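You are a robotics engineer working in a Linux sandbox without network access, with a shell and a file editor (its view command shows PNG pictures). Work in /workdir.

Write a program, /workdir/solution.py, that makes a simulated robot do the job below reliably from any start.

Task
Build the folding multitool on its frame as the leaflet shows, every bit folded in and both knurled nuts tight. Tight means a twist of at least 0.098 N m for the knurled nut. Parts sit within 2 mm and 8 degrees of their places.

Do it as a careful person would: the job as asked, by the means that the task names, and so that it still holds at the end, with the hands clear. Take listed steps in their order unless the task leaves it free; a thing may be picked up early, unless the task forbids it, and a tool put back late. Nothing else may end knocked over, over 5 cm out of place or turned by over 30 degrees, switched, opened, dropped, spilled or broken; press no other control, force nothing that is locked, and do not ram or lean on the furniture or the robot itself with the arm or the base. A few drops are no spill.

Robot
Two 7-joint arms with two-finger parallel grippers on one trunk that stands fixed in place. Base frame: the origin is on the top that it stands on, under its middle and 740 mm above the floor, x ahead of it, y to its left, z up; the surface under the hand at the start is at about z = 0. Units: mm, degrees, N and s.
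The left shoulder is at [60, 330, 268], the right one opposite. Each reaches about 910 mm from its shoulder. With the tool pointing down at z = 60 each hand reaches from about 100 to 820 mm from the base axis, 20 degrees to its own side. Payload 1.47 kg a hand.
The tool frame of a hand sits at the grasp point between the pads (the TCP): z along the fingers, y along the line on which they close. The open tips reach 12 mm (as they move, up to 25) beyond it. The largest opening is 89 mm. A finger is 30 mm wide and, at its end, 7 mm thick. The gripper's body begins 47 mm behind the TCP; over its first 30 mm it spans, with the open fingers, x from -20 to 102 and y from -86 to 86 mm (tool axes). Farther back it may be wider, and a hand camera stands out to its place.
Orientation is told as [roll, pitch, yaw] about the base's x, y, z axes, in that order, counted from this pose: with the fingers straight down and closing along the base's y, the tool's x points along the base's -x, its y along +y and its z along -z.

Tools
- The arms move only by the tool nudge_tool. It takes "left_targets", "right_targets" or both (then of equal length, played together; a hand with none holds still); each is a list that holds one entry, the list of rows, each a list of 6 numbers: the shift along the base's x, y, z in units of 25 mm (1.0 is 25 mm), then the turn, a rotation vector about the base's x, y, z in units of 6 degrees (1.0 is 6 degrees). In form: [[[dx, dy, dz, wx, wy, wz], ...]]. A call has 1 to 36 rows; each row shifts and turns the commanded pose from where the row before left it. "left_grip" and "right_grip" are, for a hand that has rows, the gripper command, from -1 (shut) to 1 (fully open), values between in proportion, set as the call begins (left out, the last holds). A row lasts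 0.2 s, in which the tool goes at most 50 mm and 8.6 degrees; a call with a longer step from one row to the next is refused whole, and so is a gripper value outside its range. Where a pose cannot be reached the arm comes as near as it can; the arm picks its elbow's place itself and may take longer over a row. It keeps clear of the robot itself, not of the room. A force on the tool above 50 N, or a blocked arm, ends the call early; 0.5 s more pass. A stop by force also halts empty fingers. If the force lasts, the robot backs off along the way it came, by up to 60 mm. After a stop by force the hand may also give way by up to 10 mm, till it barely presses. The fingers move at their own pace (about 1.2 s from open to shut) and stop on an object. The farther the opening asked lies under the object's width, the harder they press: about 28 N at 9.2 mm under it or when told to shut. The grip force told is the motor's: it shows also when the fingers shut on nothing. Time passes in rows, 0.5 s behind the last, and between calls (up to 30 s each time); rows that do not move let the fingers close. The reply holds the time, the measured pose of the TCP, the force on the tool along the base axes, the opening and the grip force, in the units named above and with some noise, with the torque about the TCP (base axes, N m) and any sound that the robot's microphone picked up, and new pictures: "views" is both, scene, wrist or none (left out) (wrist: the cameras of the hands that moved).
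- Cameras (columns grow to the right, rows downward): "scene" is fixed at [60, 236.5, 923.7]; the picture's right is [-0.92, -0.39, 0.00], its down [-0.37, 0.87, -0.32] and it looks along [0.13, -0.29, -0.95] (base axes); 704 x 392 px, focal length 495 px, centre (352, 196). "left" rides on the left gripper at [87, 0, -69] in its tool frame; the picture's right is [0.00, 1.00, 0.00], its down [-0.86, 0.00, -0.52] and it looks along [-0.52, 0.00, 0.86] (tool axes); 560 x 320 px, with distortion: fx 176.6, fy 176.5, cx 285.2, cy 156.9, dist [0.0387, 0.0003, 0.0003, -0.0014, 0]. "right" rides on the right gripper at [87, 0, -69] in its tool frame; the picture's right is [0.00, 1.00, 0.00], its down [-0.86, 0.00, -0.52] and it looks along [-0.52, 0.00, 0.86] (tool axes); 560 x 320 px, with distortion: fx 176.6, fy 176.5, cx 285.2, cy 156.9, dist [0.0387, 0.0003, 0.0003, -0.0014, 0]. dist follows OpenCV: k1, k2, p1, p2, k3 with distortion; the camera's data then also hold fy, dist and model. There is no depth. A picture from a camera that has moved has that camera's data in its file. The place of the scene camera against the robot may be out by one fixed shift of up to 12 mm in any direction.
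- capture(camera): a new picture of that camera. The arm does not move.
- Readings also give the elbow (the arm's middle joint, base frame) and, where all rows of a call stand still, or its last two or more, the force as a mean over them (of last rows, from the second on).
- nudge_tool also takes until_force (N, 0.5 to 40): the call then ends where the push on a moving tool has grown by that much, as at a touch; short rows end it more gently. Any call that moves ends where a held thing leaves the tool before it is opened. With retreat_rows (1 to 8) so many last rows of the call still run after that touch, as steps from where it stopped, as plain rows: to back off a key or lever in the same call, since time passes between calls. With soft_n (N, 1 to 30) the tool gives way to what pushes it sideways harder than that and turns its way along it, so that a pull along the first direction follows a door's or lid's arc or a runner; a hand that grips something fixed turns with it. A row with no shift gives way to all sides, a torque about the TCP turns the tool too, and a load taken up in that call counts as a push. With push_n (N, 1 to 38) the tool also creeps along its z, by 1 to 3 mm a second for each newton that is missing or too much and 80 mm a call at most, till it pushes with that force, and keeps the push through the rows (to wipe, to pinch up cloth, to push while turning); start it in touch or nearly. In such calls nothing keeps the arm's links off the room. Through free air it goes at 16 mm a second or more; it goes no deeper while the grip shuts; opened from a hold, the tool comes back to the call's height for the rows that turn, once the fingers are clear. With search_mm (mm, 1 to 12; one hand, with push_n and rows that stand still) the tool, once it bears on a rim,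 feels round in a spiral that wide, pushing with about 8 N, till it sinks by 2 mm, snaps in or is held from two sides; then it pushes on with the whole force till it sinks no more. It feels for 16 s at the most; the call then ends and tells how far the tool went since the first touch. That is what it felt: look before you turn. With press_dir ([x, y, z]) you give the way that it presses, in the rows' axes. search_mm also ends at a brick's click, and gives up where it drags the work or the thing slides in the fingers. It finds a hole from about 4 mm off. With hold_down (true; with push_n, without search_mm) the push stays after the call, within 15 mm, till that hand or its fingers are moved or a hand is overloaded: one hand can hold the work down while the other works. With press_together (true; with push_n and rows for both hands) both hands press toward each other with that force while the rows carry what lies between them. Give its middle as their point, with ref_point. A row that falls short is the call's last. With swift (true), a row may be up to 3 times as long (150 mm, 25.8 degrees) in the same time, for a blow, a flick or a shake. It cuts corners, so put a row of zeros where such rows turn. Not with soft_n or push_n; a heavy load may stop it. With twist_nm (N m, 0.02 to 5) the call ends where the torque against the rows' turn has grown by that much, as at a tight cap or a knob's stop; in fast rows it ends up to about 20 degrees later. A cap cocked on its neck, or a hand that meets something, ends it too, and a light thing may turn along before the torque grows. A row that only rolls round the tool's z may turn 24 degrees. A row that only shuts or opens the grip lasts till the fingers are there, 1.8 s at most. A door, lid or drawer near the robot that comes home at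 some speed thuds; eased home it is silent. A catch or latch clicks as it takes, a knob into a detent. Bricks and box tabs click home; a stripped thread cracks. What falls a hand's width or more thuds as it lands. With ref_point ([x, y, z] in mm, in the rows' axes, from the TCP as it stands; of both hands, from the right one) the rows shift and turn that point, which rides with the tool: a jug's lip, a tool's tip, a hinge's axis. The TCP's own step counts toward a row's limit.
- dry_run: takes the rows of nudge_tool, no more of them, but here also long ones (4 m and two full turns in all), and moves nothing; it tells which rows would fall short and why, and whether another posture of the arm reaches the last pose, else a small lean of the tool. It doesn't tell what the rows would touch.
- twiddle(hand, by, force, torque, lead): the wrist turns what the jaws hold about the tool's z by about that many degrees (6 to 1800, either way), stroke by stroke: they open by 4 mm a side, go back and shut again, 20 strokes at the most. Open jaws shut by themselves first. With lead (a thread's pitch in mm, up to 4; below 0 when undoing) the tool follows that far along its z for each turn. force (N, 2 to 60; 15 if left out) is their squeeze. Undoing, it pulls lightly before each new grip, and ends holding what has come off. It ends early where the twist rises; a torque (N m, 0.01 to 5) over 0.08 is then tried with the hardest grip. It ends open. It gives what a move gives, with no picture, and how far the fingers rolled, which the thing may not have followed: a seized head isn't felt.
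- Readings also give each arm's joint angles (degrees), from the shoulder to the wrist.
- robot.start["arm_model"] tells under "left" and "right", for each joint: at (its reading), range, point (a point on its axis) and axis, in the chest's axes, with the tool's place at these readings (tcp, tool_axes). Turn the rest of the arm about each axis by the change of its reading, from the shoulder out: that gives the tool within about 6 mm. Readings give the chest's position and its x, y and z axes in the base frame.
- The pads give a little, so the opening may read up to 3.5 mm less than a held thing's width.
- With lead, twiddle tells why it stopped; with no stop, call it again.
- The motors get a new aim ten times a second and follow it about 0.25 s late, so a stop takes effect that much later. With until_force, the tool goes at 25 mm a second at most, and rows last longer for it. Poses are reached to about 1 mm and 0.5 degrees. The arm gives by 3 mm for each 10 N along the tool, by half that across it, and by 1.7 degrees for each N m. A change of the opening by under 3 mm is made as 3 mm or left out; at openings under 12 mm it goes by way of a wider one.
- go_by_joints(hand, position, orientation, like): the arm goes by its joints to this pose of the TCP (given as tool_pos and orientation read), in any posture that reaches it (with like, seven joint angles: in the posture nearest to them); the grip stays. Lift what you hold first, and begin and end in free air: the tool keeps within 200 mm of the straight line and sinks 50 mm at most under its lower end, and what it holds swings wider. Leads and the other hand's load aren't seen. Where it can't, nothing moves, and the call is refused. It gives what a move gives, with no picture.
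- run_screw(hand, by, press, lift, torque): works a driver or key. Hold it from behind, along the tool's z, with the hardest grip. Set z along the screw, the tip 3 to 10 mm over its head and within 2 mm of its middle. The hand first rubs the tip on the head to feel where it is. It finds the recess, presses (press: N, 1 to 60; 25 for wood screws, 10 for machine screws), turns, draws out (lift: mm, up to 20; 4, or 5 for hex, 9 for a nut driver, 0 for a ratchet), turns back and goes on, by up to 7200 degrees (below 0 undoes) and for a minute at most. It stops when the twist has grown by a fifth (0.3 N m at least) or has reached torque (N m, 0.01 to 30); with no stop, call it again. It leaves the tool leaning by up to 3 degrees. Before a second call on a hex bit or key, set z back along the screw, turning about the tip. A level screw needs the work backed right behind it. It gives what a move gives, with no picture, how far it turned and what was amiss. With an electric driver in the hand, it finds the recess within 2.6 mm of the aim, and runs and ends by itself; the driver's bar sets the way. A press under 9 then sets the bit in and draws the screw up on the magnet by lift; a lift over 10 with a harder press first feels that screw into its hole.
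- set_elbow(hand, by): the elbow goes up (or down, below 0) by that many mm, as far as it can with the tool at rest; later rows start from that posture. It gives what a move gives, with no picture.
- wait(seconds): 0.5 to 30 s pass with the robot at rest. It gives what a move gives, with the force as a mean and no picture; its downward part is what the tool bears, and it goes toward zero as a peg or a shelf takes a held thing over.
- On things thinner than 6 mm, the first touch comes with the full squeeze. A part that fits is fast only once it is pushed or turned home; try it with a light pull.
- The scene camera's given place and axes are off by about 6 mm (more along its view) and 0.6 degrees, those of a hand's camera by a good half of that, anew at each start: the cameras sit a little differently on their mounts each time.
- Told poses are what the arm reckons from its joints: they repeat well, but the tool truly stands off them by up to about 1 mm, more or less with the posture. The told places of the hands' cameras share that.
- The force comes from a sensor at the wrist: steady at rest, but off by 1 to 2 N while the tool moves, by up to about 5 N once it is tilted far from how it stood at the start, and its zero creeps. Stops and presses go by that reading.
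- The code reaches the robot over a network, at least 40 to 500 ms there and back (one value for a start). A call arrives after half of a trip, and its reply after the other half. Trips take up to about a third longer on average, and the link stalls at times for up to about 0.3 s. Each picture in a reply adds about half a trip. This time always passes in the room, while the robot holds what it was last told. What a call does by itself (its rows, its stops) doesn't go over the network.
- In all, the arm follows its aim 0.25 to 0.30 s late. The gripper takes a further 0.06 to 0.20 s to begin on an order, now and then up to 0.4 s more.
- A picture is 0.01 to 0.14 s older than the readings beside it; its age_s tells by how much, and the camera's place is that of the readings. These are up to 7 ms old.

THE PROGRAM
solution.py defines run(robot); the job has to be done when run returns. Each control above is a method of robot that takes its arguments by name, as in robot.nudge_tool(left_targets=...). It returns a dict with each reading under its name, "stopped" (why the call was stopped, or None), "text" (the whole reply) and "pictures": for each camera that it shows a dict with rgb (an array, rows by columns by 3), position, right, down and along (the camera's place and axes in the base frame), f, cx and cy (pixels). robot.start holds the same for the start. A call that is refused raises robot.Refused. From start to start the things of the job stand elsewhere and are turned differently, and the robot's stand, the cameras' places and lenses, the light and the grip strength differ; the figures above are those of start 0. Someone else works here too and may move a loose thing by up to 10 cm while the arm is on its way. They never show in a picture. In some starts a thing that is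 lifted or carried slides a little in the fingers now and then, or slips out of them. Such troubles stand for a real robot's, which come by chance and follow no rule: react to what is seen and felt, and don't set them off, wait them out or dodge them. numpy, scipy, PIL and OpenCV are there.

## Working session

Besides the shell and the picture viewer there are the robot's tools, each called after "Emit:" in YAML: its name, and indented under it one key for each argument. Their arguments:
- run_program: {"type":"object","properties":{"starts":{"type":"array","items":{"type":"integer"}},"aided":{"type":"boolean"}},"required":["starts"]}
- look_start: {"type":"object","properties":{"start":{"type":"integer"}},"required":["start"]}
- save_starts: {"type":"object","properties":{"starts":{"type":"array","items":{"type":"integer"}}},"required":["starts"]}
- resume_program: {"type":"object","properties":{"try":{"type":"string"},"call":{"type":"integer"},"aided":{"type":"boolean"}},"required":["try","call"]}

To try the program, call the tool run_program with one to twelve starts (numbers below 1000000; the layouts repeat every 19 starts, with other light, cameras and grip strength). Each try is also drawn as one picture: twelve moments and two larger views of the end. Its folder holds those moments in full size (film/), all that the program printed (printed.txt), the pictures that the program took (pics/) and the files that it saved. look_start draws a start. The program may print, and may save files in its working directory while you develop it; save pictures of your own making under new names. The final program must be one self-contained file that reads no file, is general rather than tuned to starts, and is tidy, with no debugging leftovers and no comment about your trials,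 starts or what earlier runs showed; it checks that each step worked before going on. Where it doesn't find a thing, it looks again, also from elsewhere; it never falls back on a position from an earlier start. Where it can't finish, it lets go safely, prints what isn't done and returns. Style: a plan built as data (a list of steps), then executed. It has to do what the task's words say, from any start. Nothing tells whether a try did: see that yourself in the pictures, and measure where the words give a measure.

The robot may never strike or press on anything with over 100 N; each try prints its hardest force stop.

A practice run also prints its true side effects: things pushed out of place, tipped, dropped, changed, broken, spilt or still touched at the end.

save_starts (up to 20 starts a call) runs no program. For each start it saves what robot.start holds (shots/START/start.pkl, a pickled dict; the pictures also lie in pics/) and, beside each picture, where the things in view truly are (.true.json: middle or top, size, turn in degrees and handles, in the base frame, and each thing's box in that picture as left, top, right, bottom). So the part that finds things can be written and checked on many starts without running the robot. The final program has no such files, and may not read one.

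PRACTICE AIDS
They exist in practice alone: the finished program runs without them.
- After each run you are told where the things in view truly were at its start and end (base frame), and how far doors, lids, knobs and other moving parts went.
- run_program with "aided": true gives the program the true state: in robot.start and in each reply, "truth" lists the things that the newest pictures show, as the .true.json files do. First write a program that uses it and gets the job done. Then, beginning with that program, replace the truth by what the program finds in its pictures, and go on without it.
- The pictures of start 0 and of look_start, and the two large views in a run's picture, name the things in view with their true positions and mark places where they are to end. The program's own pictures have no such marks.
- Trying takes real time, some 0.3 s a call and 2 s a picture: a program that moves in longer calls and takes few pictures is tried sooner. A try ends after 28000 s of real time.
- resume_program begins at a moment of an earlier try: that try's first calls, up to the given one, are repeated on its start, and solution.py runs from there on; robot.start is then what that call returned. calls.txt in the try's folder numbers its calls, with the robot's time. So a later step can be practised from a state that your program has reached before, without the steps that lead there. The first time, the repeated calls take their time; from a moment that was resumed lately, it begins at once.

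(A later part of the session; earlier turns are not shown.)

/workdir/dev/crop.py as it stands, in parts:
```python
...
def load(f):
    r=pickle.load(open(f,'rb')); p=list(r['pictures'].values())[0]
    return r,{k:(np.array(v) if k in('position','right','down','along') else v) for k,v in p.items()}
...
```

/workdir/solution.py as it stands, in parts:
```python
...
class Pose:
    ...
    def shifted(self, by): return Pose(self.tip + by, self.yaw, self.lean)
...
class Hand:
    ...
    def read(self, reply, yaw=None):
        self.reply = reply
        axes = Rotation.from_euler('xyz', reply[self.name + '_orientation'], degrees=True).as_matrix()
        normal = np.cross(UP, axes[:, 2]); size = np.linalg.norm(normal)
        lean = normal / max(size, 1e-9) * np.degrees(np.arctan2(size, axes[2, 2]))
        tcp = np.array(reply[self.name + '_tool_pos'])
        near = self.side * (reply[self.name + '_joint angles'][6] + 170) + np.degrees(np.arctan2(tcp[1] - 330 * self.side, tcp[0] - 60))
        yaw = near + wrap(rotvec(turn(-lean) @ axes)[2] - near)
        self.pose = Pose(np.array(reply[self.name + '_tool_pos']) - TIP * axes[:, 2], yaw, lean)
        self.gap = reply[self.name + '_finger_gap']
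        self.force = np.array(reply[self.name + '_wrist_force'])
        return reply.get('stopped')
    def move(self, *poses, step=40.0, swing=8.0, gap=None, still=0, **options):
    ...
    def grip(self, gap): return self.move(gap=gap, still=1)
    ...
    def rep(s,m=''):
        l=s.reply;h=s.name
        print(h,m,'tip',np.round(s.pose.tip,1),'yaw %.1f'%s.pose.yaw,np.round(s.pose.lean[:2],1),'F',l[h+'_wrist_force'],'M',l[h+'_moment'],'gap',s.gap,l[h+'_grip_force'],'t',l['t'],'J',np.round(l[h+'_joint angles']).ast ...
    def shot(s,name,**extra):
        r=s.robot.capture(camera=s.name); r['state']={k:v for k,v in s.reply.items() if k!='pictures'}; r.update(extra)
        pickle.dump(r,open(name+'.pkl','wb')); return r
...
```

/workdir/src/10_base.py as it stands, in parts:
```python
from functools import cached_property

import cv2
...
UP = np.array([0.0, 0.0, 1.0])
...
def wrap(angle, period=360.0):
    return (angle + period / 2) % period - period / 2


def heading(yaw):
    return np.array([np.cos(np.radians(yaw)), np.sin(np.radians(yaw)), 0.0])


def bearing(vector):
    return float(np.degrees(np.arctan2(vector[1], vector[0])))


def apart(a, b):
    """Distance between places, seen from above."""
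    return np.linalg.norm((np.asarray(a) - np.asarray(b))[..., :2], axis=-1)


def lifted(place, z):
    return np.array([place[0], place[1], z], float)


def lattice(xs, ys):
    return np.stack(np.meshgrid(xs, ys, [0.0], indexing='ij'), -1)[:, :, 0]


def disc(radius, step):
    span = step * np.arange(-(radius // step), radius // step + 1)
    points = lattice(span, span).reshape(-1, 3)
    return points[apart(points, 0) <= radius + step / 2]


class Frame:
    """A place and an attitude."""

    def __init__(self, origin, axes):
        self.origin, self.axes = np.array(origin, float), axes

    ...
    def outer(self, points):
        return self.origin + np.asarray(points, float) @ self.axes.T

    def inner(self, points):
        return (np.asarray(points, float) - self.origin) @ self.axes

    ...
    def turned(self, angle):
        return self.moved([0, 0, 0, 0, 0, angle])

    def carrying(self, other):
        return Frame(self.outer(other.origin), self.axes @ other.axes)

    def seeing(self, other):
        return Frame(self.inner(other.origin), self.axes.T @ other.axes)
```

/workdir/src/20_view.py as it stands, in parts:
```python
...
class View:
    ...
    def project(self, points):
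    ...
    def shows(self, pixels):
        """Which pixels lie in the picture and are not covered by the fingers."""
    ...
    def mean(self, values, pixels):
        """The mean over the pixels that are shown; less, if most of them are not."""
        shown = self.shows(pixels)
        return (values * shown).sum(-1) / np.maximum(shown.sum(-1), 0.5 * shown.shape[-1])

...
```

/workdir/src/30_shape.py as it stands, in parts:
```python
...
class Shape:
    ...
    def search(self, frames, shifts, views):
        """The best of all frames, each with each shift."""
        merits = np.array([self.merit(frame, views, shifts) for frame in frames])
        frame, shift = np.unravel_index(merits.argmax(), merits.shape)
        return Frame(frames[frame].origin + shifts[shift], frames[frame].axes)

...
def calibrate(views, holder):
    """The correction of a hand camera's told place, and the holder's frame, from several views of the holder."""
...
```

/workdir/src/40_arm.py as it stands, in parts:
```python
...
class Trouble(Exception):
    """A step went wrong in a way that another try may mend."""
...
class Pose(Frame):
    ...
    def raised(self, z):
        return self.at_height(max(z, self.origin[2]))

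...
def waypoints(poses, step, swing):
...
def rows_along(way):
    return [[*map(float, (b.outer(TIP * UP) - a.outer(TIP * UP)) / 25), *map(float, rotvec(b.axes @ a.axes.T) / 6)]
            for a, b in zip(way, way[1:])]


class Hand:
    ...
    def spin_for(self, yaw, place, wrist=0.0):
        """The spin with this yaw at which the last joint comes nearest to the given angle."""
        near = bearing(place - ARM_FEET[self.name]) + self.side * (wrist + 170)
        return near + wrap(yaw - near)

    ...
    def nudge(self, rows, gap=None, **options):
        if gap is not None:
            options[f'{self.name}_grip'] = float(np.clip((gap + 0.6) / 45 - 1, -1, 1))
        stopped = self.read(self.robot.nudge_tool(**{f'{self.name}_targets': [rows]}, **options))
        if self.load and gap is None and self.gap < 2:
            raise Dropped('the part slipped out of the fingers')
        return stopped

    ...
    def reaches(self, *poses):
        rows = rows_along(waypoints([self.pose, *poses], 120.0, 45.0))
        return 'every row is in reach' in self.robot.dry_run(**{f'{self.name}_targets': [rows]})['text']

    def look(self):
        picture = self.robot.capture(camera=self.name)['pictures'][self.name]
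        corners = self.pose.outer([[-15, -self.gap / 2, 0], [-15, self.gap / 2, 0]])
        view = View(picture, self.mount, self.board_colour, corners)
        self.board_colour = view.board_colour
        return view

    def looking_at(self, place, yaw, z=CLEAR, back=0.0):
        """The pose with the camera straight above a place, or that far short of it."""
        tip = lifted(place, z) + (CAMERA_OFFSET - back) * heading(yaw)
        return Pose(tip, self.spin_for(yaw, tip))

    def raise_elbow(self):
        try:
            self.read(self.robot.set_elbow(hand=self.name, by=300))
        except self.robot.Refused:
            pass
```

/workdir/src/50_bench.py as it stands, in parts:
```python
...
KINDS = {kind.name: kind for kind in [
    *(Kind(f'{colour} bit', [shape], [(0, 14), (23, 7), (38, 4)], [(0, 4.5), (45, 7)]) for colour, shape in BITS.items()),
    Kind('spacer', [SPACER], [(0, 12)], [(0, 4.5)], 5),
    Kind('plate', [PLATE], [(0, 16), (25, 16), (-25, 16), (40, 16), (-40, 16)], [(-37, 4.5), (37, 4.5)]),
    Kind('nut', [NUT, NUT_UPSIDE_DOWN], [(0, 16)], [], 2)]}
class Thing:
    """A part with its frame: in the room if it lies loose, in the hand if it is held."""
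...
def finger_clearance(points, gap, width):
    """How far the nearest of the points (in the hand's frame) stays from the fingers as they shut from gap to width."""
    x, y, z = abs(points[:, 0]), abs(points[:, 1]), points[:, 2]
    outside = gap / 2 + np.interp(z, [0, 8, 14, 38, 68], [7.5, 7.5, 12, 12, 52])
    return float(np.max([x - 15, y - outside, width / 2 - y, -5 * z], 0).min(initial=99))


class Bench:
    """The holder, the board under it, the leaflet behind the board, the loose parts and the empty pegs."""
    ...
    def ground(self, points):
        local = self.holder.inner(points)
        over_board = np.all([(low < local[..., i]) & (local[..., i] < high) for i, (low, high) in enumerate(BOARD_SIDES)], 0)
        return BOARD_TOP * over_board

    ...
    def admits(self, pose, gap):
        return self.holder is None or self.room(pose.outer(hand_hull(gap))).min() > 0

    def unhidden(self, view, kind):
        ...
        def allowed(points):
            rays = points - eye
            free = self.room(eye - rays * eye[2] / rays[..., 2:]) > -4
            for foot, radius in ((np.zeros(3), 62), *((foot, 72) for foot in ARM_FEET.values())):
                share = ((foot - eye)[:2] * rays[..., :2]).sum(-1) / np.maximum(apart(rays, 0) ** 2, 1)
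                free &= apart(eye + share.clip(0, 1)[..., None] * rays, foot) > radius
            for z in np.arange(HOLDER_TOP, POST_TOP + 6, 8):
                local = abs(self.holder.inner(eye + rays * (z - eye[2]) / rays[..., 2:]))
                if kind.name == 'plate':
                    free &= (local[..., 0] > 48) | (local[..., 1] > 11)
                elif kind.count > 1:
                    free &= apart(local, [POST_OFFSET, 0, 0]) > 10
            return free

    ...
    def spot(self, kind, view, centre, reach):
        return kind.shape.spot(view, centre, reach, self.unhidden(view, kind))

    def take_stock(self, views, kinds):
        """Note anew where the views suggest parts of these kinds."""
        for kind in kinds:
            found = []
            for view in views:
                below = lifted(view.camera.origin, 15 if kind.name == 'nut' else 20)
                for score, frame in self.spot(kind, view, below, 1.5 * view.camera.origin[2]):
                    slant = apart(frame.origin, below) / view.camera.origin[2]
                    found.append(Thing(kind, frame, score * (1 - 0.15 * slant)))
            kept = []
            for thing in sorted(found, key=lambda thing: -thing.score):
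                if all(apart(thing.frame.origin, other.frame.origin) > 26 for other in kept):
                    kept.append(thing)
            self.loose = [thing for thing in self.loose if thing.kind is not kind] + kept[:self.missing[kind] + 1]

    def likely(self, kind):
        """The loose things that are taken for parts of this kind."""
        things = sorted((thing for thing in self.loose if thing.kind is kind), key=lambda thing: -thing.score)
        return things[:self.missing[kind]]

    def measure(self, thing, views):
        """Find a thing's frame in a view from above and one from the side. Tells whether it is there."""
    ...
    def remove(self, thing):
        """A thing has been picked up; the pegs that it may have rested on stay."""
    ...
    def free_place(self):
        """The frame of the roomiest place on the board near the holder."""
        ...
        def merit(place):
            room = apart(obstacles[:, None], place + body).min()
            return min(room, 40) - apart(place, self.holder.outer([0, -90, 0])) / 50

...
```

```bash
cd /workdir; sed -i 's/free = self.room(eye - rays \* eye\[2\] \/ rays\[..., 2:\]) > -4/free = (self.room(eye - rays * eye[2] \/ rays[..., 2:]) > -4) \& (points[..., 0] > -30)/' src/50_bench.py
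cat > src/60_job.py <<'E'


# ---------------------------------------------------------------- the skills

LEFT, RIGHT = 1, -1
LAYER = 5.0
NUT_TWIST = 0.15  # N m, half as much again as is asked
THREAD_PITCH = 0.8

# Where a camera stands (x, y) and which way its hand is turned, to look over the table.
LOOKOUTS = {'right': [(290, 150, -90), (290, -50, -90), (290, -230, -90)], 'left': [(290, 100, 90), (290, 280, 90)]}
SECOND_LOOKOUTS = {'right': [(350, -100, 90), (350, -330, 90), (230, 60, 0), (230, -130, 0)],
                   'left': [(350, 100, -90), (350, 330, -90), (230, 170, 0)]}
# Views of the holder that tell how a camera sits on its hand: turn, height, distance short of the holder.
CALIBRATION_VIEWS = [(0, CLEAR, -37), (0, CLEAR, 55), (0, 130, 90), (90, 130, 50), (90, CLEAR, 0), (180, 130, 90),
                     (180, CLEAR, 55), (180, CLEAR, -37)]

Grasp = namedtuple('Grasp', 'cost hand pose gap width clearance proper')


class Job:
    def __init__(self, robot):
        self.robot, self.bench = robot, Bench()
        self.hands = [Hand(robot, 'right'), Hand(robot, 'left')]
        self.active = None

    # ------------------------------------------------------------ getting about

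    def route(self, hand, goal, gap):
        """A way to the goal that passes over everything and that the arm can follow, or None."""
        start, end = hand.pose.raised(CLEAR), goal.raised(CLEAR)
        hubs = [[lifted(place, end.origin[2])] for place in ((300, 0), (240, -hand.side * 130), (300, hand.side * 330))]
        for vias in ([], *hubs):
            way = [start, *(Pose(via, spin) for via in vias for spin in (start.spin, end.spin)), end, goal]
            if all(self.bench.admits(pose, gap) for pose in waypoints(way, 30, 15)[1:]) and hand.reaches(*way):
                return way
        return None

    def travel(self, hand, goal, gap=None):
        if self.active not in (None, hand):
            self.park(self.active)
        self.active = hand
        way = self.route(hand, goal, gap or hand.gap)
        if way is None:
            raise Trouble(f'the {hand.name} arm finds no way to {goal.origin.round()}')
        hand.move(*way, step=25 if hand.load else 40, gap=gap)

    def park(self, hand):
        rest = Pose((330, hand.side * 470, 170), hand.side * 135)
        hand.move(*self.route(hand, rest, hand.gap) or [hand.pose.raised(CLEAR), rest])
        hand.raise_elbow()
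        self.active = None

    def withdraw(self):
        for hand in reversed(self.hands):
            self.park(hand)

    # ------------------------------------------------------------ looking

    def overlook(self, hand, x, y, yaw):
        self.travel(hand, hand.looking_at((x, y), yaw, 170), None if hand.load else WIDE_OPEN)
        return hand.look()

    def find_holder(self, hand):
        for x, y, yaw in [(290, y, hand.side * 90) for y in -hand.side * np.array([70, 170, -30, 270, -130])]:
            view = self.overlook(hand, x, y, yaw)
            for _, frame in HOLDER.spot(view, lifted((x, y), HOLDER_TOP), 300)[:3]:
                frame = HOLDER.search([frame.turned(angle) for angle in range(-6, 7, 2)], disc(9, 1.5), [view])
                frame = HOLDER.fit(frame, [view], (0, 1, 2, 5))
                corners = view.project(frame.outer(lattice((-60, 60), (-20, 20))))
                if HOLDER.merit(frame, [view])[0] > 0.5 and view.shows(corners).all():
                    self.bench.holder = Frame.level(lifted(frame.origin, HOLDER_TOP), frame.yaw % 180)
                    return
        raise Trouble('the frame and its holder are not to be seen')

    def calibrate_camera(self, hand):
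        holder, views = self.bench.holder, []
        for angle, z, back in CALIBRATION_VIEWS:
            yaw = holder.yaw + (0 if hand.side > 0 else 180) + hand.side * angle
            self.travel(hand, hand.looking_at(holder.origin, yaw, z, back), WIDE_OPEN)
            views.append(hand.look())
        mount, holder = calibrate(views, holder)
        if np.sort([HOLDER.merit(holder, [view])[0] for view in views])[1] < 0.45:
            raise Trouble(f'the views of the {hand.name} camera do not agree')
        hand.mount, self.bench.holder = mount, holder

    def survey(self, lookouts, kinds):
        hands = sorted(self.hands, key=lambda hand: hand is not self.active)
        self.bench.take_stock([self.overlook(hand, *place) for hand in hands for place in lookouts[hand.name]], kinds)

    def get_bearings(self):
        """Find the holder, learn how the cameras sit and note where the parts lie."""
        views = []
        for hand in self.hands:
            hand.mount, hand.board_colour = np.zeros(6), None
            self.find_holder(hand)
            self.calibrate_camera(hand)
            views += [self.overlook(hand, *place) for place in LOOKOUTS[hand.name]]
        self.bench.take_stock(views, KINDS.values())

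    def find(self, kind):
        """The loose thing to try next for a part of this kind, looking again and from elsewhere if none is known."""
        for lookouts, least in ((LOOKOUTS, 0.4), (SECOND_LOOKOUTS, 0.3), (None, 0.15)):
            things = [thing for thing in self.bench.likely(kind) if thing.score > least]
            if things:
                return min(things, key=lambda thing: apart(thing.frame.origin, self.bench.holder.origin))
            if lookouts:
                self.survey(lookouts, [kind])
        raise Trouble(f'no {kind.name} is to be seen')

    def inspect(self, thing, grasp):
        """Measure a thing and its neighbours from above and from where the hand hovers to take it."""
        hand, place = grasp.hand, thing.frame.origin
        back = 20 if thing.shape.period else 0
        for angle, more in ((0, 0), (0, 30), (45, 0), (-45, 0), (90, 0), (-90, 0), (135, 0), (-135, 0), (180, 0)):
            above = hand.looking_at(place, grasp.pose.spin + angle, CLEAR, back + more)
            if self.bench.admits(above, grasp.gap) and self.route(hand, above, grasp.gap):
                break
        views = []
        for pose in (above, grasp.pose.raised(CLEAR)):
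            self.travel(hand, pose, grasp.gap)
            views.append(hand.look())
        if not self.bench.measure(thing, views):
            self.bench.loose.remove(thing)
            raise Trouble(f'the {thing.kind.name} is not where it was seen')
        for kind in KINDS.values():
            for other in self.bench.likely(kind):
                if other is not thing and other.score < 1 and apart(other.frame.outer(other.shape.points), place).min() < 32:
                    self.bench.measure(other, views)

    # ------------------------------------------------------------ picking up and laying down

    def grasps(self, thing, before):
        """All ways to take a thing from above, each with its cost."""
        obstacles = self.bench.obstacles(but=thing)
        obstacles = obstacles[apart(obstacles, thing.frame.origin) < 140]
        yaws = [thing.frame.yaw + 180, thing.frame.yaw] if thing.shape.period else self.bench.holder.yaw + np.arange(0, 360, 15)
        rises = (1.5,) if thing.kind.name == 'nut' else (-0.5, 1.2)
        for (x, width), yaw, offset, rise, spare in product(thing.kind.holds, yaws, (0, -6, 6, -11, 11), rises, (11, 6)):
            foot = thing.frame.outer([x, 0, -thing.shape.thick])
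            tip = lifted(foot + offset * heading(yaw), max(foot[2] + rise, self.bench.ground(foot) + 0.5))
            if not self.bench.admits(Pose(tip, yaw), width + spare):
                continue
            clearance = finger_clearance(Pose(tip, yaw).inner(obstacles), width + spare, width)
            proper = x == 0 and wrap(thing.frame.tilt, 180) < 5
            cost = 2 * max(0, 4 - clearance) + 40 * (clearance < 0.8) + 15 * (x != 0) + abs(offset) / 3 + rise + 12 / spare
            cost += 3 * (thing.shape.period == 360 and yaw == thing.frame.yaw)
            for hand in self.hands:
                spin, distance = hand.spin_for(yaw, tip), apart(tip, ARM_FEET[hand.name])
                kept = before is not None and before.hand is hand and abs(before.pose.spin - spin) < 10
                if distance > 170:
                    strain = distance / 100 + abs(spin - hand.side * 90) / 60 + (hand is not self.active)
                    yield Grasp(cost + strain - 3 * kept, hand, Pose(tip, spin), width + spare, width, clearance, proper)

    def choose_grasp(self, thing, before=None):
        refused = set()
        for grasp in sorted(self.grasps(thing, before), key=lambda grasp: grasp.cost):
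            posture = grasp.hand, round(grasp.pose.spin)
            if posture not in refused and self.route(grasp.hand, grasp.pose, grasp.gap):
                return grasp
            refused.add(posture)
        self.bench.loose.remove(thing)
        raise Trouble(f'the {thing.kind.name} lies out of reach')

    def approach(self, kind):
        """Find a part and hover over it. Gives the thing and the way to take it."""
        thing = self.find(kind)
        grasp = self.choose_grasp(thing)
        for _ in range(3):
            self.inspect(thing, grasp)
            before, grasp = grasp, self.choose_grasp(thing, grasp)
            if grasp.hand is before.hand and abs(grasp.pose.spin - before.pose.spin) < 35:
                break
        return thing, grasp

    def take(self, thing, grasp):
        hand, pose = grasp.hand, grasp.pose
        top = thing.frame.outer(thing.shape.points)[:, 2].max()
        self.travel(hand, pose.raised(top + 8), grasp.gap)
        on_ground = pose.origin[2] < self.bench.ground(thing.frame.origin) + 1.4
        hand.move(pose.shifted(-1.5 * on_ground * UP), step=2.5, touch=5)
        if hand.pose.origin[2] > pose.origin[2] + 2:
            raise Trouble(f'the fingers met something beside the {thing.kind.name}')
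        hand.grip(0)
        if hand.gap < 2:
            raise Trouble(f'the fingers missed the {thing.kind.name}')
        seat = hand.pose.seeing(thing.frame)
        seat.origin[1] = 0
        hand.load = Thing(thing.kind, seat, shape=thing.shape)
        self.bench.remove(thing)
        hand.move(hand.pose.shifted(8 * UP), step=4)
        hand.move(hand.pose.raised(CLEAR), step=25)

    def pick(self, kind):
        """Take a part so that it sits right for fitting; one that does not is first laid down in the open."""
        for _ in range(5):
            thing, grasp = self.approach(kind)
            self.take(thing, grasp)
            if grasp.proper and abs(grasp.hand.gap - grasp.width) < 1.8:
                return grasp.hand
            self.lay_down(grasp.hand)
        raise Trouble(f'the {kind.name} does not sit right in the fingers')

    def let_go(self, hand):
        hand.load = None
        hand.grip(hand.gap + 8)
        hand.move(hand.pose.shifted(6 * UP), step=3)
        hand.move(hand.pose.raised(CLEAR))

    def lay_down(self, hand):
        held, place = hand.load, self.bench.free_place()
        pose = Pose(place.origin, hand.spin_for(place.yaw + 90 - hand.side * 90, place.origin))
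        middle = held.frame.outer([(held.shape.points[:, 0].min() + held.shape.points[:, 0].max()) / 2, 0, 0])
        pose = pose.shifted(place.origin - lifted(pose.outer(middle), BOARD_TOP))
        lowest = min(0, held.frame.outer(held.shape.points - held.shape.thick * UP)[:, 2].min())
        self.travel(hand, pose.shifted((10 - lowest) * UP))
        hand.move(pose.shifted(-3 * UP), step=2.5, touch=3)
        lying = hand.pose.carrying(held.frame)
        self.bench.loose.append(Thing(held.kind, Frame.level(lifted(lying.origin, BOARD_TOP + held.shape.thick), lying.yaw), 2.0))
        self.let_go(hand)

    # ------------------------------------------------------------ fitting

    def sight_post(self, hand, side, yaw):
        """Look at a post from straight above. Gives its tip and the view."""
        for _ in range(2):
            self.travel(hand, hand.looking_at(self.bench.post(side), yaw))
            view = hand.look()
            holder = HOLDER.search([self.bench.holder], disc(4, 0.8), [view])
            guess = Frame.level(self.bench.post(side) + holder.origin - self.bench.holder.origin, 0)
            post = POST.fit(POST.search([guess], disc(2, 0.4), [view]), [view], (0, 1))
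            if HOLDER.merit(holder, [view])[0] > 0.35:
                if apart(holder.origin, self.bench.holder.origin) > 1.5:
                    self.bench.holder = holder
                return post.origin, view
            self.find_holder(hand)
        raise Trouble('the post is not where it was')

    def check_seat(self, hand, view):
        """See that the held part has not slid in the fingers."""
        held = hand.load
        expected = hand.pose.carrying(held.frame)
        turns = range(-9, 10, 3) if held.shape.period == 360 else [0]
        shifts = lattice(np.arange(-5, 5.1, 0.5), [0]).reshape(-1, 3) @ hand.pose.axes.T
        seen = held.shape.search([expected.turned(angle) for angle in turns], shifts, [view])
        seen = held.shape.fit(seen, [view], (0, 1, 5) if held.shape.period else (0, 1))
        if apart(seen.origin, expected.origin) > 1.5:
            raise Trouble(f'the {held.kind.name} has slid in the fingers')
        if held.shape.period == 360:
            held.frame = held.frame.turned(expected.seeing(seen).yaw)
        return seen

    def line_up(self, hand, side):
        """Bring the held part over its post (side 0: over both). Gives the pose that has its foot level with the tip."""
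        held = hand.load

        def hand_yaw(axis):
            if held.shape.period == 360:
                return axis + 90 + 90 * side - held.frame.yaw
            return axis + 90 - 90 * hand.side

        tips = []
        for post in [side] if side else [-hand.side, hand.side]:
            tip, view = self.sight_post(hand, post, hand_yaw(self.bench.holder.yaw))
            self.check_seat(hand, view)
            tips.append(tip)
        axis = self.bench.holder.yaw if side else bearing((tips[1] - tips[0]) * hand.side)
        pose = Pose((0, 0, 0), hand.spin_for(hand_yaw(axis), tips[0]))
        pose = pose.shifted(np.mean(tips, 0) - pose.outer(held.frame.outer(-held.shape.thick * UP)))
        self.travel(hand, pose.shifted(3.5 * UP))
        return pose

    def lower_onto_post(self, hand, side, depth, force):
        """Lower the held part till it is that far down the post, lining it up afresh if it lands on the tip."""
        for _ in range(3):
            pose = self.line_up(hand, side)
            hand.move(pose.shifted(-6 * UP), step=1.0, touch=force)
            if hand.pose.origin[2] < pose.origin[2] - depth:
                return pose
            hand.move(hand.pose.shifted(5 * UP), step=2.5)
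        raise Trouble(f'the {hand.load.kind.name} does not go onto the post')

    def thread(self, name, side, level):
        """Put a part on its post and slide it down to its level."""
        kind = KINDS[name]
        hand = self.pick(kind)
        pose = self.lower_onto_post(hand, side, 5, 5)
        seated = pose.shifted((HOLDER_TOP + level * LAYER - POST_TOP) * UP)
        for force in (6, 12):
            hand.move(seated.shifted(-2.5 * UP), step=2.5, touch=force)
            if hand.pose.origin[2] < seated.origin[2] + 2.2:
                break
        else:
            raise Trouble(f'the {name} jams on the post')
        self.let_go(hand)
        self.bench.missing[kind] -= 1

    def twist_tight(self, hand):
        for _ in range(8):
            stopped = hand.read(self.robot.twiddle(hand=hand.name, by=720, force=15, torque=NUT_TWIST, lead=THREAD_PITCH))
            if stopped:
                return 'torque' in stopped
        return False

    def screw_on(self, side):
        kind = KINDS['nut']
        hand = self.pick(kind)
        self.lower_onto_post(hand, side, 0.3, 4)
        hand.load = None
        tight = self.twist_tight(hand)
        hand.move(hand.pose.raised(CLEAR), step=10)
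        self.bench.missing[kind] -= 1
        if not tight:
            raise Trouble('the nut does not come tight')

    # ------------------------------------------------------------ mending

    def recover(self, trouble):
        """Leave the working hand empty and clear of everything."""
        hand = self.active
        if hand is None:
            return
        hand.nudge([[0.0] * 6], None if hand.load and hand.gap > 2 else hand.gap + 8)
        if isinstance(trouble, Dropped) or hand.gap < 2:
            hand.load = None
        hand.move(hand.pose.raised(CLEAR), step=10)
        if hand.load:
            self.lay_down(hand)
E
cat > src/70_plan.py <<'E'


# ---------------------------------------------------------------- the plan

Step = namedtuple('Step', 'words skill arguments')
POSTS = {LEFT: 'left', RIGHT: 'right'}
LEAFLET = [('blue', LEFT), ('green', RIGHT), ('red', LEFT), ('purple', RIGHT), ('orange', LEFT)]  # from the frame up
TRIES = 8


def make_plan():
    plan = [Step('clear the view', Job.withdraw, ()), Step('find the frame and the parts', Job.get_bearings, ())]
    for level, (colour, side) in enumerate(LEAFLET):
        plan.append(Step(f'put the {colour} bit on the {POSTS[side]} post', Job.thread, (f'{colour} bit', side, level)))
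        plan.append(Step(f'put a spacer on the {POSTS[-side]} post', Job.thread, ('spacer', -side, level)))
    plan.append(Step('put the side plate on both posts', Job.thread, ('plate', 0, len(LEAFLET))))
    plan += [Step(f'screw a nut onto the {name} post', Job.screw_on, (side,)) for side, name in POSTS.items()]
    plan.append(Step('take the hands away', Job.withdraw, ()))
    return plan


def attempt(job, action, *arguments):
    """Do something; give the trouble that it met, if any."""
    try:
        action(job, *arguments)
    except (Trouble, job.robot.Refused) as trouble:
        return trouble
    return None


def carry_out(job, step):
    for _ in range(TRIES):
        trouble = attempt(job, step.skill, *step.arguments)
        if trouble is None:
            return True
        print(f'{step.words}: {trouble}')
        while trouble is not None:
            trouble = attempt(job, Job.recover, trouble)
            trouble = trouble if isinstance(trouble, Dropped) else None
    return False


def run(robot):
    job, plan = Job(robot), make_plan()
    for index, step in enumerate(plan):
        if not carry_out(job, step):
            attempt(job, Job.withdraw)
            print('Not done: ' + '; '.join(step.words for step in plan[index:]))
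            return
    print('The multitool is built and both nuts are tight.')
E
python3 - <<'E'
s=open('/workdir/src/10_base.py').read()
s=s.replace("from functools import cached_property\n","from collections import namedtuple\nfrom functools import cached_property\nfrom itertools import product\n")
open('/workdir/src/10_base.py','w').write(s)
E
cat > dev/debug.py <<'E'


# ======================= practice-only tracing
import pickle, time, traceback
LOG = open('log.txt', 'w')
np.set_printoptions(precision=2, suppress=True, linewidth=200)
STATE = {'n': 0, 'reply': {}, 'truth': [], 'calls': 0}
def log(*a): print(*a, file=LOG, flush=True)
def hook(owner, name):
    def deco(f):
        old = getattr(owner, name) if not isinstance(owner, dict) else owner[name]
        new = lambda *a, **k: f(old, *a, **k)
        owner.__setitem__(name, new) if isinstance(owner, dict) else setattr(owner, name, new)
    return deco
def fr(f): return '%s y%.1f t%.1f' % (f.origin, f.yaw, f.tilt)
def true_near(name, p):
    c = [t for t in STATE['truth'] if name.split()[0] in t['name']]
    if not c: return ''
    t = min(c, key=lambda t: apart(t['centre'], p)); return 'TRUE %s y%s t%s' % (t['centre'], t['yaw'], t['tilt'])
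@hook(Hand, 'read')
def _(old, h, reply):
    st = old(h, reply); n = h.name; STATE['reply'] = reply
    snd = [x for x in reply.get('text', '').split('\n') if 'sound' in x or 'hear' in x or 'rolled' in x]
    log('   ', n[0], 't%.0f' % reply['t'], h.pose.origin.round(1), '%.1f' % h.pose.spin, h.pose.lean[:2].round(1), 'F', reply[n + '_wrist_force'], 'M', reply[n + '_moment'], 'g', h.gap, (st or '')[:90], *snd)
    return st
@hook(Hand, 'reaches')
def _(old, h, *poses):
    text = h.robot.dry_run(**{f'{h.name}_targets': [rows_along(waypoints([h.pose, *poses], 120.0, 45.0))]})['text']
    ok = 'every row is in reach' in text
    if not ok: log('  NOREACH', h.name, len(poses), poses[-1].origin.round(), round(poses[-1].spin), text[:260].replace('\n', ' '))
    return ok
@hook(Hand, 'look')
def _(old, h):
    cap = h.robot.capture; got = {}
    class R:
        def capture(self, **k): got.update(cap(**k)); return got
    robot, h.robot = h.robot, R()
    try: v = old(h)
    finally: h.robot = robot
    STATE['n'] += 1; v.n = STATE['n']; STATE['truth'] = got.get('truth', [])
    b = STATE['job'].bench
    pickle.dump(dict(picture=got['pictures'][h.name], mount=h.mount, colour=h.board_colour, pose=(h.pose.origin, h.pose.spin, h.pose.lean), gap=h.gap, truth=STATE['truth'], hand=h.name,
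                     holder=b.holder and (b.holder.origin, b.holder.yaw), load=h.load and (h.load.kind.name, h.load.frame.origin, h.load.frame.axes)), open('v%03d.pkl' % v.n, 'wb'))
    log('  view', v.n)
    return v
@hook(Job, '__init__')
def _(old, j, robot): STATE['job'] = j; old(j, robot)
@hook(Job, 'calibrate_camera')
def _(old, j, h): old(j, h); log('CAL', h.name, h.mount, fr(j.bench.holder))
@hook(Bench, 'take_stock')
def _(old, b, views, kinds):
    old(b, views, kinds); log('STOCK', [(t.kind.name[:4], round(t.score, 2), *map(int, t.frame.origin[:2])) for t in b.loose if t.kind in kinds])
@hook(Bench, 'measure')
def _(old, b, thing, views):
    ok = old(b, thing, views); log('MEAS', thing.kind.name, thing.kind.shapes.index(thing.shape), ok, '%.2f' % thing.score, fr(thing.frame), [v.n for v in views], true_near(thing.kind.name, thing.frame.origin)); return ok
@hook(Job, 'choose_grasp')
def _(old, j, *a):
    g = old(j, *a); log('GRASP', g.hand.name, g.pose.origin, '%.0f' % g.pose.spin, 'gap', g.gap, 'clear %.1f cost %.1f' % (g.clearance, g.cost), g.proper); return g
@hook(Job, 'sight_post')
def _(old, j, h, side, yaw):
    p, v = old(j, h, side, yaw); log('POST', side, p, 'off', (p - j.bench.post(side))[:2], 'merit %.2f' % POST.merit(Frame.level(p, 0), [v])[0], v.n); return p, v
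@hook(Job, 'lower_onto_post')
def _(old, j, h, *a):
    p = old(j, h, *a); log('ON', h.load.kind.name, 'miss', h.pose.origin - p.origin); return p
@hook(Job, 'let_go')
def _(old, j, h):
    log('LETGO', h.load.kind.name, 'foot %.1f' % h.pose.carrying(h.load.frame).outer(-h.load.shape.thick * UP)[2], 'F', STATE['reply'][h.name + '_wrist_force']); old(j, h)
@hook(Job, 'check_seat')
def _(old, j, h, v):
    e = h.pose.carrying(h.load.frame); f0 = h.load.frame
    try: s = old(j, h, v)
    except Trouble: log('SEAT slid', v.n); raise
    log('SEAT', h.load.kind.name, f0.origin, 'diff', h.pose.inner(s.origin) - f0.origin, 'yaw %.1f' % e.seeing(s).yaw, 'merit %.2f' % h.load.shape.merit(s, [v])[0], v.n); return s
@hook(globals(), 'attempt')
def _(old, job, action, *a):
    log('==', action.__name__, *a)
    t = old(job, action, *a)
    if t is not None: log('TROUBLE', t)
    return t
@hook(globals(), 'run')
def _(old, robot):
    try: old(robot)
    except Exception: log(traceback.format_exc()); print(traceback.format_exc()[-700:])
E
cat > dev/build.sh <<'E'
#!/bin/bash
cd /workdir; cat src/*.py > /tmp/sol.py
for f in "$@"; do cat dev/$f.py >> /tmp/sol.py; done
python3 -m py_compile /tmp/sol.py && cp /tmp/sol.py solution.py; python3 -m pyflakes /tmp/sol.py 2>/dev/null | grep -v "redefinition"
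E
chmod +x dev/build.sh; dev/build.sh debug; wc -l solution.py
```

```text
1162 solution.py
```

Emit:
run_program:
  starts: [2,3,7,13]
  aided: true

```text
start 2: the program ran to its end; ended at 717 s after 661 calls; force stops 6, the hardest at 50 N; side effects: none; picture: runs/016_start2/film.png
truly, at the start (base frame, mm): blue hex bit middle [355.0, 263.0, 24.0], turned -90.0 degrees; green star bit middle [300.0, 163.0, 24.0], turned -90.0 degrees; red hex bit middle [245.0, 263.0, 24.0], turned -90.0 degrees; purple cross bit middle [410.0, 163.0, 24.0], turned -90.0 degrees; brass spacer middle [293.0, -65.0, 24.0], turned -90.0 degrees; orange hex bit middle [300.0, 263.0, 24.0], turned -90.0 degrees; brass spacer middle [293.0, -110.0, 24.0], turned -90.0 degrees; black side plate middle [405.0, -115.0, 23.0], turned -90.0 degrees; knurled nut middle [461.0, 45.0, 14.0], turned -85.0 degrees; knurled nut middle [205.0, -31.0, 14.0], turned 86.0 degrees; multitool leaflet middle [597.0, 56.0, 133.0], turned -90.0 degrees; multitool frame middle [310.0, 45.0, 45.0], turned -90.0 degrees; multitool job board middle [335.0, 45.0, 14.0], turned -90.0 degrees
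truly, at the end (base frame, mm): blue hex bit middle [310.0, 56.0, 32.0], turned -89.0 degrees; brass spacer middle [310.0, 8.0, 32.0], turned -90.0 degrees; green star bit middle [310.0, 35.0, 37.0], turned 90.0 degrees; brass spacer middle [249.0, 44.0, 12.0], turned -84.0 degrees; red hex bit middle [244.0, 263.0, 24.0], turned -90.0 degrees; brass spacer middle [245.0, -155.0, 24.0], turned -90.0 degrees; purple cross bit middle [409.0, 164.0, 24.0], turned -90.0 degrees; orange hex bit middle [299.0, 263.0, 24.0], turned -90.0 degrees; brass spacer middle [399.0, 45.0, 17.0], turned -89.0 degrees; black side plate middle [405.0, -115.0, 23.0], turned -90.0 degrees; knurled nut middle [460.0, 45.0, 14.0], turned -85.0 degrees; knurled nut middle [205.0, -31.0, 14.0], turned 86.0 degrees
put a spacer on the right post: the spacer does not go onto the post
put a spacer on the right post: the spacer is not where it was seen
put the green bit on the right post: the green bit has slid in the fingers
put the green bit on the right post: the green bit has slid in the fingers
put the green bit on the right post: the green bit has slid in the fingers
put the green bit on the right post: the green bit has slid in the fingers
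put the green bit on the right post: the green bit has slid in the fingers
put the green bit on the right post: the green bit has slid in the fingers
put a spacer on the left post: the spacer jams on the post
put a spacer on the left post: the spacer is not where it was seen
put a spacer on the left post: the spacer has slid in the fingers
put a spacer on the left post: the spacer does not go onto the post
put a spacer on the left post: the spacer has slid in the fingers
put a spacer on the left post: the right arm was stopped: stopped in row 1 (right hand): the force on the tool passed its limit at 50 N (the readings are from after the stop); the commanded pose is now the measured one
put a spacer on the left post: the spacer has slid in the fingers
put a spacer on the left post: the spacer does not go onto the post
Not done: put a spacer on the left post; put the red bit on the left post; put a spacer on the right post; put the purple bit on the right post; put a spacer on the left post; put the orange bit on the left post; put a spacer on the right post; put the side plate on both posts; screw a nut onto the left post; screw a nut onto the right post; take the hands away

start 3: the program ran to its end; ended at 417 s after 460 calls; force stops 0; side effects: none; picture: runs/016_start3/film.png
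truly, at the start (base frame, mm): blue hex bit middle [305.0, 263.0, 24.0], turned -90.0 degrees; green star bit middle [250.0, 163.0, 24.0], turned -90.0 degrees; red hex bit middle [195.0, 263.0, 24.0], turned -90.0 degrees; purple cross bit middle [360.0, 163.0, 24.0], turned -90.0 degrees; brass spacer middle [243.0, -65.0, 24.0], turned -90.0 degrees; orange hex bit middle [250.0, 263.0, 24.0], turned -90.0 degrees; brass spacer middle [243.0, -110.0, 24.0], turned -90.0 degrees; black side plate middle [355.0, -115.0, 23.0], turned -90.0 degrees; knurled nut middle [218.0, 86.0, 14.0], turned 39.0 degrees; knurled nut middle [115.0, -81.0, 5.0], turned 18.0 degrees; multitool leaflet middle [543.0, 70.0, 133.0], turned -88.0 degrees; multitool frame middle [260.0, 45.0, 45.0], turned -90.0 degrees; multitool job board middle [285.0, 45.0, 14.0], turned -90.0 degrees
truly, at the end (base frame, mm): blue hex bit middle [260.0, 56.0, 32.0], turned -90.0 degrees; green star bit middle [260.0, 35.0, 37.0], turned 90.0 degrees; red hex bit middle [195.0, 263.0, 24.0], turned -90.0 degrees; purple cross bit middle [360.0, 163.0, 24.0], turned -90.0 degrees; orange hex bit middle [250.0, 263.0, 24.0], turned -90.0 degrees; black side plate middle [355.0, -115.0, 23.0], turned -90.0 degrees; knurled nut middle [218.0, 86.0, 14.0], turned 39.0 degrees; knurled nut middle [115.0, -81.0, 5.0], turned 18.0 degrees
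put the green bit on the right post: the green bit has slid in the fingers
put the red bit on the left post: the red bit lies out of reach
put the red bit on the left post: the red bit lies out of reach
put the red bit on the left post: the red bit lies out of reach
put the red bit on the left post: the red bit lies out of reach
put the red bit on the left post: the red bit lies out of reach
put the red bit on the left post: the red bit lies out of reach
put the red bit on the left post: the red bit lies out of reach
put the red bit on the left post: the red bit lies out of reach
Not done: put the red bit on the left post; put a spacer on the right post; put the purple bit on the right post; put a spacer on the left post; put the orange bit on the left post; put a spacer on the right post; put the side plate on both posts; screw a nut onto the left post; screw a nut onto the right post; take the hands away

start 7: the program ran to its end; ended at 422 s after 334 calls; force stops 4, the hardest at 50 N; side effects: none; picture: runs/016_start7/film.png
truly, at the start (base frame, mm): blue hex bit middle [305.0, 164.0, 24.0], turned -90.0 degrees; brass spacer middle [195.0, -165.0, 24.0], turned -90.0 degrees; green star bit middle [250.0, 63.0, 24.0], turned -90.0 degrees; brass spacer middle [195.0, -210.0, 24.0], turned -90.0 degrees; red hex bit middle [195.0, 163.0, 24.0], turned -90.0 degrees; brass spacer middle [195.0, -255.0, 24.0], turned -90.0 degrees; purple cross bit middle [360.0, 64.0, 24.0], turned -90.0 degrees; brass spacer middle [243.0, -165.0, 24.0], turned -90.0 degrees; orange hex bit middle [250.0, 163.0, 24.0], turned -90.0 degrees; brass spacer middle [243.0, -210.0, 24.0], turned -90.0 degrees; black side plate middle [355.0, -215.0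, 23.0], turned -90.0 degrees; knurled nut middle [389.0, -395.0, 5.0], turned 136.0 degrees; knurled nut middle [218.0, 0.0, 14.0], turned -124.0 degrees; multitool leaflet middle [547.0, -36.0, 133.0], turned -88.0 degrees; multitool frame middle [260.0, -55.0, 45.0], turned -90.0 degrees; multitool job board middle [285.0, -55.0, 14.0], turned -90.0 degrees
truly, at the end (base frame, mm): blue hex bit middle [287.0, -43.0, 12.0], turned -90.0 degrees; brass spacer middle [195.0, -165.0, 24.0], turned -90.0 degrees; green star bit middle [250.0, 64.0, 24.0], turned -90.0 degrees; brass spacer middle [195.0, -210.0, 24.0], turned -90.0 degrees; brass spacer middle [195.0, -255.0, 24.0], turned -90.0 degrees; purple cross bit middle [352.0, 14.0, 18.0], turned -91.0 degrees; brass spacer middle [243.0, -165.0, 24.0], turned -90.0 degrees; orange hex bit middle [250.0, 163.0, 24.0], turned -90.0 degrees; brass spacer middle [243.0, -210.0, 24.0], turned -90.0 degrees; black side plate middle [355.0, -215.0, 23.0], turned -90.0 degrees; knurled nut middle [389.0, -395.0, 5.0], turned 136.0 degrees; knurled nut middle [218.0, 0.0, 14.0], turned -124.0 degrees
put the blue bit on the left post: the blue bit is not where it was seen
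put the blue bit on the left post: the blue bit is not where it was seen
put the blue bit on the left post: the left arm was stopped: stopped in row 4 (left hand): the force on the tool passed its limit at 50 N (the readings are from after the stop); the commanded pose is now the measured one
put the blue bit on the left post: the left arm fell short of its aim
put the blue bit on the left post: the fingers met something beside the blue bit
put the blue bit on the left post: the left arm fell short of its aim
put the blue bit on the left post: the left arm fell short of its aim
put the blue bit on the left post: the fingers met something beside the blue bit
Not done: put the blue bit on the left post; put a spacer on the right post; put the green bit on the right post; put a spacer on the left post; put the red bit on the left post; put a spacer on the right post; put the purple bit on the right post; put a spacer on the left post; put the orange bit on the left post; put a spacer on the right post; put the side plate on both posts; screw a nut onto the left post; screw a nut onto the right post; take the hands away

start 13: the program ran to its end; ended at 876 s after 614 calls; force stops 14, the hardest at 50 N; side effects: none; picture: runs/016_start13/film.png
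truly, at the start (base frame, mm): blue hex bit middle [355.0, 314.0, 24.0], turned -90.0 degrees; brass spacer middle [245.0, -15.0, 24.0], turned -90.0 degrees; green star bit middle [300.0, 214.0, 24.0], turned -90.0 degrees; brass spacer middle [245.0, -60.0, 24.0], turned -90.0 degrees; red hex bit middle [245.0, 313.0, 24.0], turned -90.0 degrees; brass spacer middle [245.0, -105.0, 24.0], turned -90.0 degrees; purple cross bit middle [410.0, 214.0, 24.0], turned -90.0 degrees; brass spacer middle [293.0, -15.0, 24.0], turned -90.0 degrees; orange hex bit middle [300.0, 314.0, 24.0], turned -90.0 degrees; brass spacer middle [293.0, -60.0, 24.0], turned -90.0 degrees; black side plate middle [405.0, -65.0, 23.0], turned -90.0 degrees; knurled nut middle [442.0, -145.0, 14.0], turned -52.0 degrees; knurled nut middle [168.0, -220.0, 5.0], turned -157.0 degrees; multitool frame middle [310.0, 95.0, 45.0], turned -90.0 degrees; multitool leaflet middle [599.0, 99.0, 133.0], turned -89.0 degrees; multitool job board middle [335.0, 95.0, 14.0], turned -90.0 degrees
truly, at the end (base frame, mm): blue hex bit middle [309.0, 105.0, 32.0], turned -91.0 degrees; brass spacer middle [245.0, -15.0, 24.0], turned -90.0 degrees; green star bit middle [399.0, 124.0, 12.0], turned -82.0 degrees; brass spacer middle [245.0, -60.0, 24.0], turned -90.0 degrees; red hex bit middle [245.0, 313.0, 24.0], turned -90.0 degrees; brass spacer middle [245.0, -105.0, 24.0], turned -90.0 degrees; purple cross bit middle [406.0, 214.0, 24.0], turned -99.0 degrees; brass spacer middle [311.0, 58.0, 32.0], turned -89.0 degrees; orange hex bit middle [300.0, 313.0, 24.0], turned -90.0 degrees; brass spacer middle [293.0, -60.0, 24.0], turned -90.0 degrees; black side plate middle [405.0,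 -65.0, 23.0], turned -90.0 degrees; knurled nut middle [441.0, -145.0, 14.0], turned -52.0 degrees; knurled nut middle [168.0, -220.0, 5.0], turned -157.0 degrees; multitool frame middle [310.0, 95.0, 45.0], turned -89.0 degrees; multitool job board middle [335.0, 95.0, 14.0], turned -90.0 degrees
put the blue bit on the left post: the blue bit has slid in the fingers
put the blue bit on the left post: the blue bit has slid in the fingers
put the blue bit on the left post: the blue bit has slid in the fingers
put the green bit on the right post: the green bit has slid in the fingers
put the green bit on the right post: the green bit is not where it was seen
put the green bit on the right post: the green bit does not go onto the post
put the green bit on the right post: the green bit is not where it was seen
put the green bit on the right post: the green bit is not where it was seen
put the green bit on the right post: the green bit does not go onto the post
put the green bit on the right post: the green bit does not go onto the post
put the green bit on the right post: the green bit is not where it was seen
Not done: put the green bit on the right post; put a spacer on the left post; put the red bit on the left post; put a spacer on the right post; put the purple bit on the right post; put a spacer on the left post; put the orange bit on the left post; put a spacer on the right post; put the side plate on both posts; screw a nut onto the left post; screw a nut onto the right post; take the hands away
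```

```bash
cd /workdir; grep -vE "^    [lr] t|  view" runs/016_start2/log.txt | cut -c1-190 | head -90
```

```text
== withdraw
== get_bearings
CAL right [ 1.79 -2.02 -7.54  0.81  0.08 -0.18] [310.61  45.53  29.  ] y89.9 t0.0
CAL left [-0.87 -0.25 -2.9  -0.03  0.28 -0.05] [308.99  44.94  29.  ] y90.0 t0.0
STOCK [('blue', np.float64(0.91), 355, 290), ('gree', np.float64(0.75), 299, 191), ('red ', np.float64(0.88), 242, 290), ('purp', np.float64(0.85), 411, 191), ('oran', np.float64(0.79), 299,
== thread blue bit 1 0
GRASP left [355.15 290.06  14.5 ] 90 gap 25 clear 27.5 cost 3.6 True
MEAS blue bit 0 True 1.83 [353.94 290.47  25.76] y-90.0 t0.2 [24, 25] TRUE [355.0, 263.0, 24.0] y-90.0 t0
GRASP left [353.94 290.49  20.26] 90 gap 25 clear 27.8 cost 0.6 True
POST 1 [308.82  82.39  65.  ] off [-0.19  0.45] merit 0.89 26
SEAT blue bit [0.24 0.   5.46] diff [ 0.87  0.77 -0.  ] yaw -1.6 merit 0.60 26
ON blue bit miss [ 0.51  0.19 -6.64]
LETGO blue bit foot 29.6 F [0.3, 0.1, 0.3]
== thread spacer -1 0
GRASP right [293.97 -65.33  14.5 ] -90 gap 23 clear 23.1 cost 5.1 True
MEAS spacer 0 True 1.84 [293.7  -64.84  25.93] y0.0 t0.0 [27, 28] TRUE [293.0, -65.0, 24.0] y-90.0 t0
GRASP right [293.7  -64.84  20.43] -90 gap 23 clear 23.6 cost 1.1 True
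POST -1 [310.74   8.16  65.  ] off [ 0.18 -0.58] merit 0.92 29
SEAT spacer [-0.36  0.    5.63] diff [0.83 0.11 0.  ] yaw 0.0 merit 0.60 29
POST -1 [311.16   8.55  65.  ] off [ 0.6  -0.19] merit 0.92 30
SEAT spacer [-0.36  0.    5.63] diff [0.95 0.35 0.  ] yaw -0.0 merit 0.61 30
POST -1 [310.91   8.39  65.  ] off [ 0.35 -0.35] merit 0.86 31
SEAT spacer [-0.36  0.    5.63] diff [0.99 0.01 0.  ] yaw -0.0 merit 0.61 31
TROUBLE the spacer does not go onto the post
== recover the spacer does not go onto the post
LETGO spacer foot 10.1 F [1.1, 0.6, 0.2]
== thread spacer -1 0
GRASP right [400.93  45.83   9.5 ] -90 gap 23 clear 35.5 cost 5.7 True
MEAS spacer 0 False 2.00 [400.93  45.83  14.  ] y0.1 t0.0 [32, 33] TRUE [401.0, 46.0, 12.0] y-90.0 t0
TROUBLE the spacer is not where it was seen
== recover the spacer is not where it was seen
== thread spacer -1 0
GRASP right [244.47 -63.83  14.5 ] -90 gap 23 clear 16.0 cost 3.8 True
MEAS spacer 0 True 1.81 [245.52 -64.82  26.21] y0.0 t0.0 [34, 35] TRUE [245.0, -65.0, 24.0] y-90.0 t0
GRASP right [245.52 -64.82  20.71] -90 gap 23 clear 23.6 cost 0.8 True
POST -1 [310.81   8.38  65.  ] off [ 0.25 -0.36] merit 0.92 36
SEAT spacer [0.12 0.   5.61] diff [ 0.93 -0.14  0.  ] yaw 0.0 merit 0.57 36
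ON spacer miss [ 0.53 -0.14 -6.09]
LETGO spacer foot 29.6 F [-0.3, -0.4, 0.9]
== thread green bit -1 1
GRASP left [299.18 191.7   14.5 ] 90 gap 25 clear 33.5 cost 4.4 True
MEAS green bit 0 True 1.71 [298.82 190.87  24.55] y-90.3 t1.2 [37, 38] TRUE [300.0, 163.0, 24.0] y-90.0 t0
GRASP left [298.79 190.77  19.05] 90 gap 25 clear 34.4 cost 0.4 True
POST -1 [309.29   8.24  65.  ] off [0.33 0.3 ] merit 0.73 39
SEAT slid 39
TROUBLE the green bit has slid in the fingers
== recover the green bit has slid in the fingers
LETGO green bit foot 12.2 F [0.2, 0.0, -0.1]
== thread green bit -1 1
GRASP left [399.93  65.91   9.5 ] 90 gap 25 clear 35.1 cost 4.9 True
MEAS green bit 0 True 1.72 [398.83  64.6   18.83] y-89.0 t23.4 [40, 41] TRUE [400.0, 39.0, 17.0] y-89.0 t0
GRASP left [398.79  66.58  13.74] 91 gap 25 clear 36.9 cost 1.9 False
LETGO green bit foot 13.7 F [0.2, -0.2, -0.3]
GRASP left [399.53  64.7    9.5 ] 90 gap 25 clear 34.7 cost 4.9 True
MEAS green bit 0 True 1.76 [398.42  66.49  17.87] y-88.2 t0.4 [42, 43] TRUE [400.0, 39.0, 17.0] y-88.0 t0
GRASP left [398.45  66.47  12.37] 92 gap 25 clear 36.9 cost 1.9 True
POST -1 [309.26   8.19  65.  ] off [0.3  0.25] merit 0.72 44
SEAT slid 44
TROUBLE the green bit has slid in the fingers
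== recover the green bit has slid in the fingers
LETGO green bit foot 12.4 F [0.5, -0.2, 0.2]
== thread green bit -1 1
GRASP left [398.53  67.25   9.5 ] 90 gap 25 clear 33.6 cost 4.9 True
MEAS green bit 0 True 1.76 [397.61  66.5   18.2 ] y-86.3 t0.3 [45, 46] TRUE [400.0, 39.0, 17.0] y-87.0 t0
GRASP left [397.61  66.47  12.7 ] 94 gap 25 clear 35.8 cost 1.9 True
POST -1 [309.11   7.74  65.  ] off [ 0.14 -0.2 ] merit 0.73 47
SEAT slid 47
TROUBLE the green bit has slid in the fingers
== recover the green bit has slid in the fingers
LETGO green bit foot 12.4 F [0.2, -0.2, -0.3]
== thread green bit -1 1
GRASP left [398.96  65.98   9.5 ] 90 gap 25 clear 34.1 cost 4.9 True
MEAS green bit 0 True 1.77 [397.65  66.23  18.96] y-88.1 t2.8 [48, 49] TRUE [399.0, 39.0, 17.0] y-89.0 t0
GRASP left [397.7   65.99  13.47] 92 gap 25 clear 37.6 cost 1.9 True
POST -1 [309.34   8.27  65.  ] off [0.37 0.33] merit 0.70 50
SEAT slid 50
TROUBLE the green bit has slid in the fingers
== recover the green bit has slid in the fingers
LETGO green bit foot 13.7 F [0.0, -0.2, -0.4]
== thread green bit -1 1
GRASP left [398.33  65.61   9.5 ] 90 gap 25 clear 33.5 cost 4.9 True
MEAS green bit 0 True 1.76 [397.31  65.78  18.43] y-88.5 t2.8 [51, 52] TRUE [398.0, 39.0, 17.0] y-90.0 t0
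GRASP left [397.32  65.53  12.94] 92 gap 25 clear 36.6 cost 1.9 True
POST -1 [309.18   7.96  65.  ] off [0.21 0.03] merit 0.74 53
SEAT slid 53
TROUBLE the green bit has slid in the fingers
== recover the green bit has slid in the fingers
LETGO green bit foot 12.9 F [0.1, -0.2, -0.2]
== thread green bit -1 1
GRASP left [399.27  67.54   9.5 ] 90 gap 25 clear 34.4 cost 4.9 True
```

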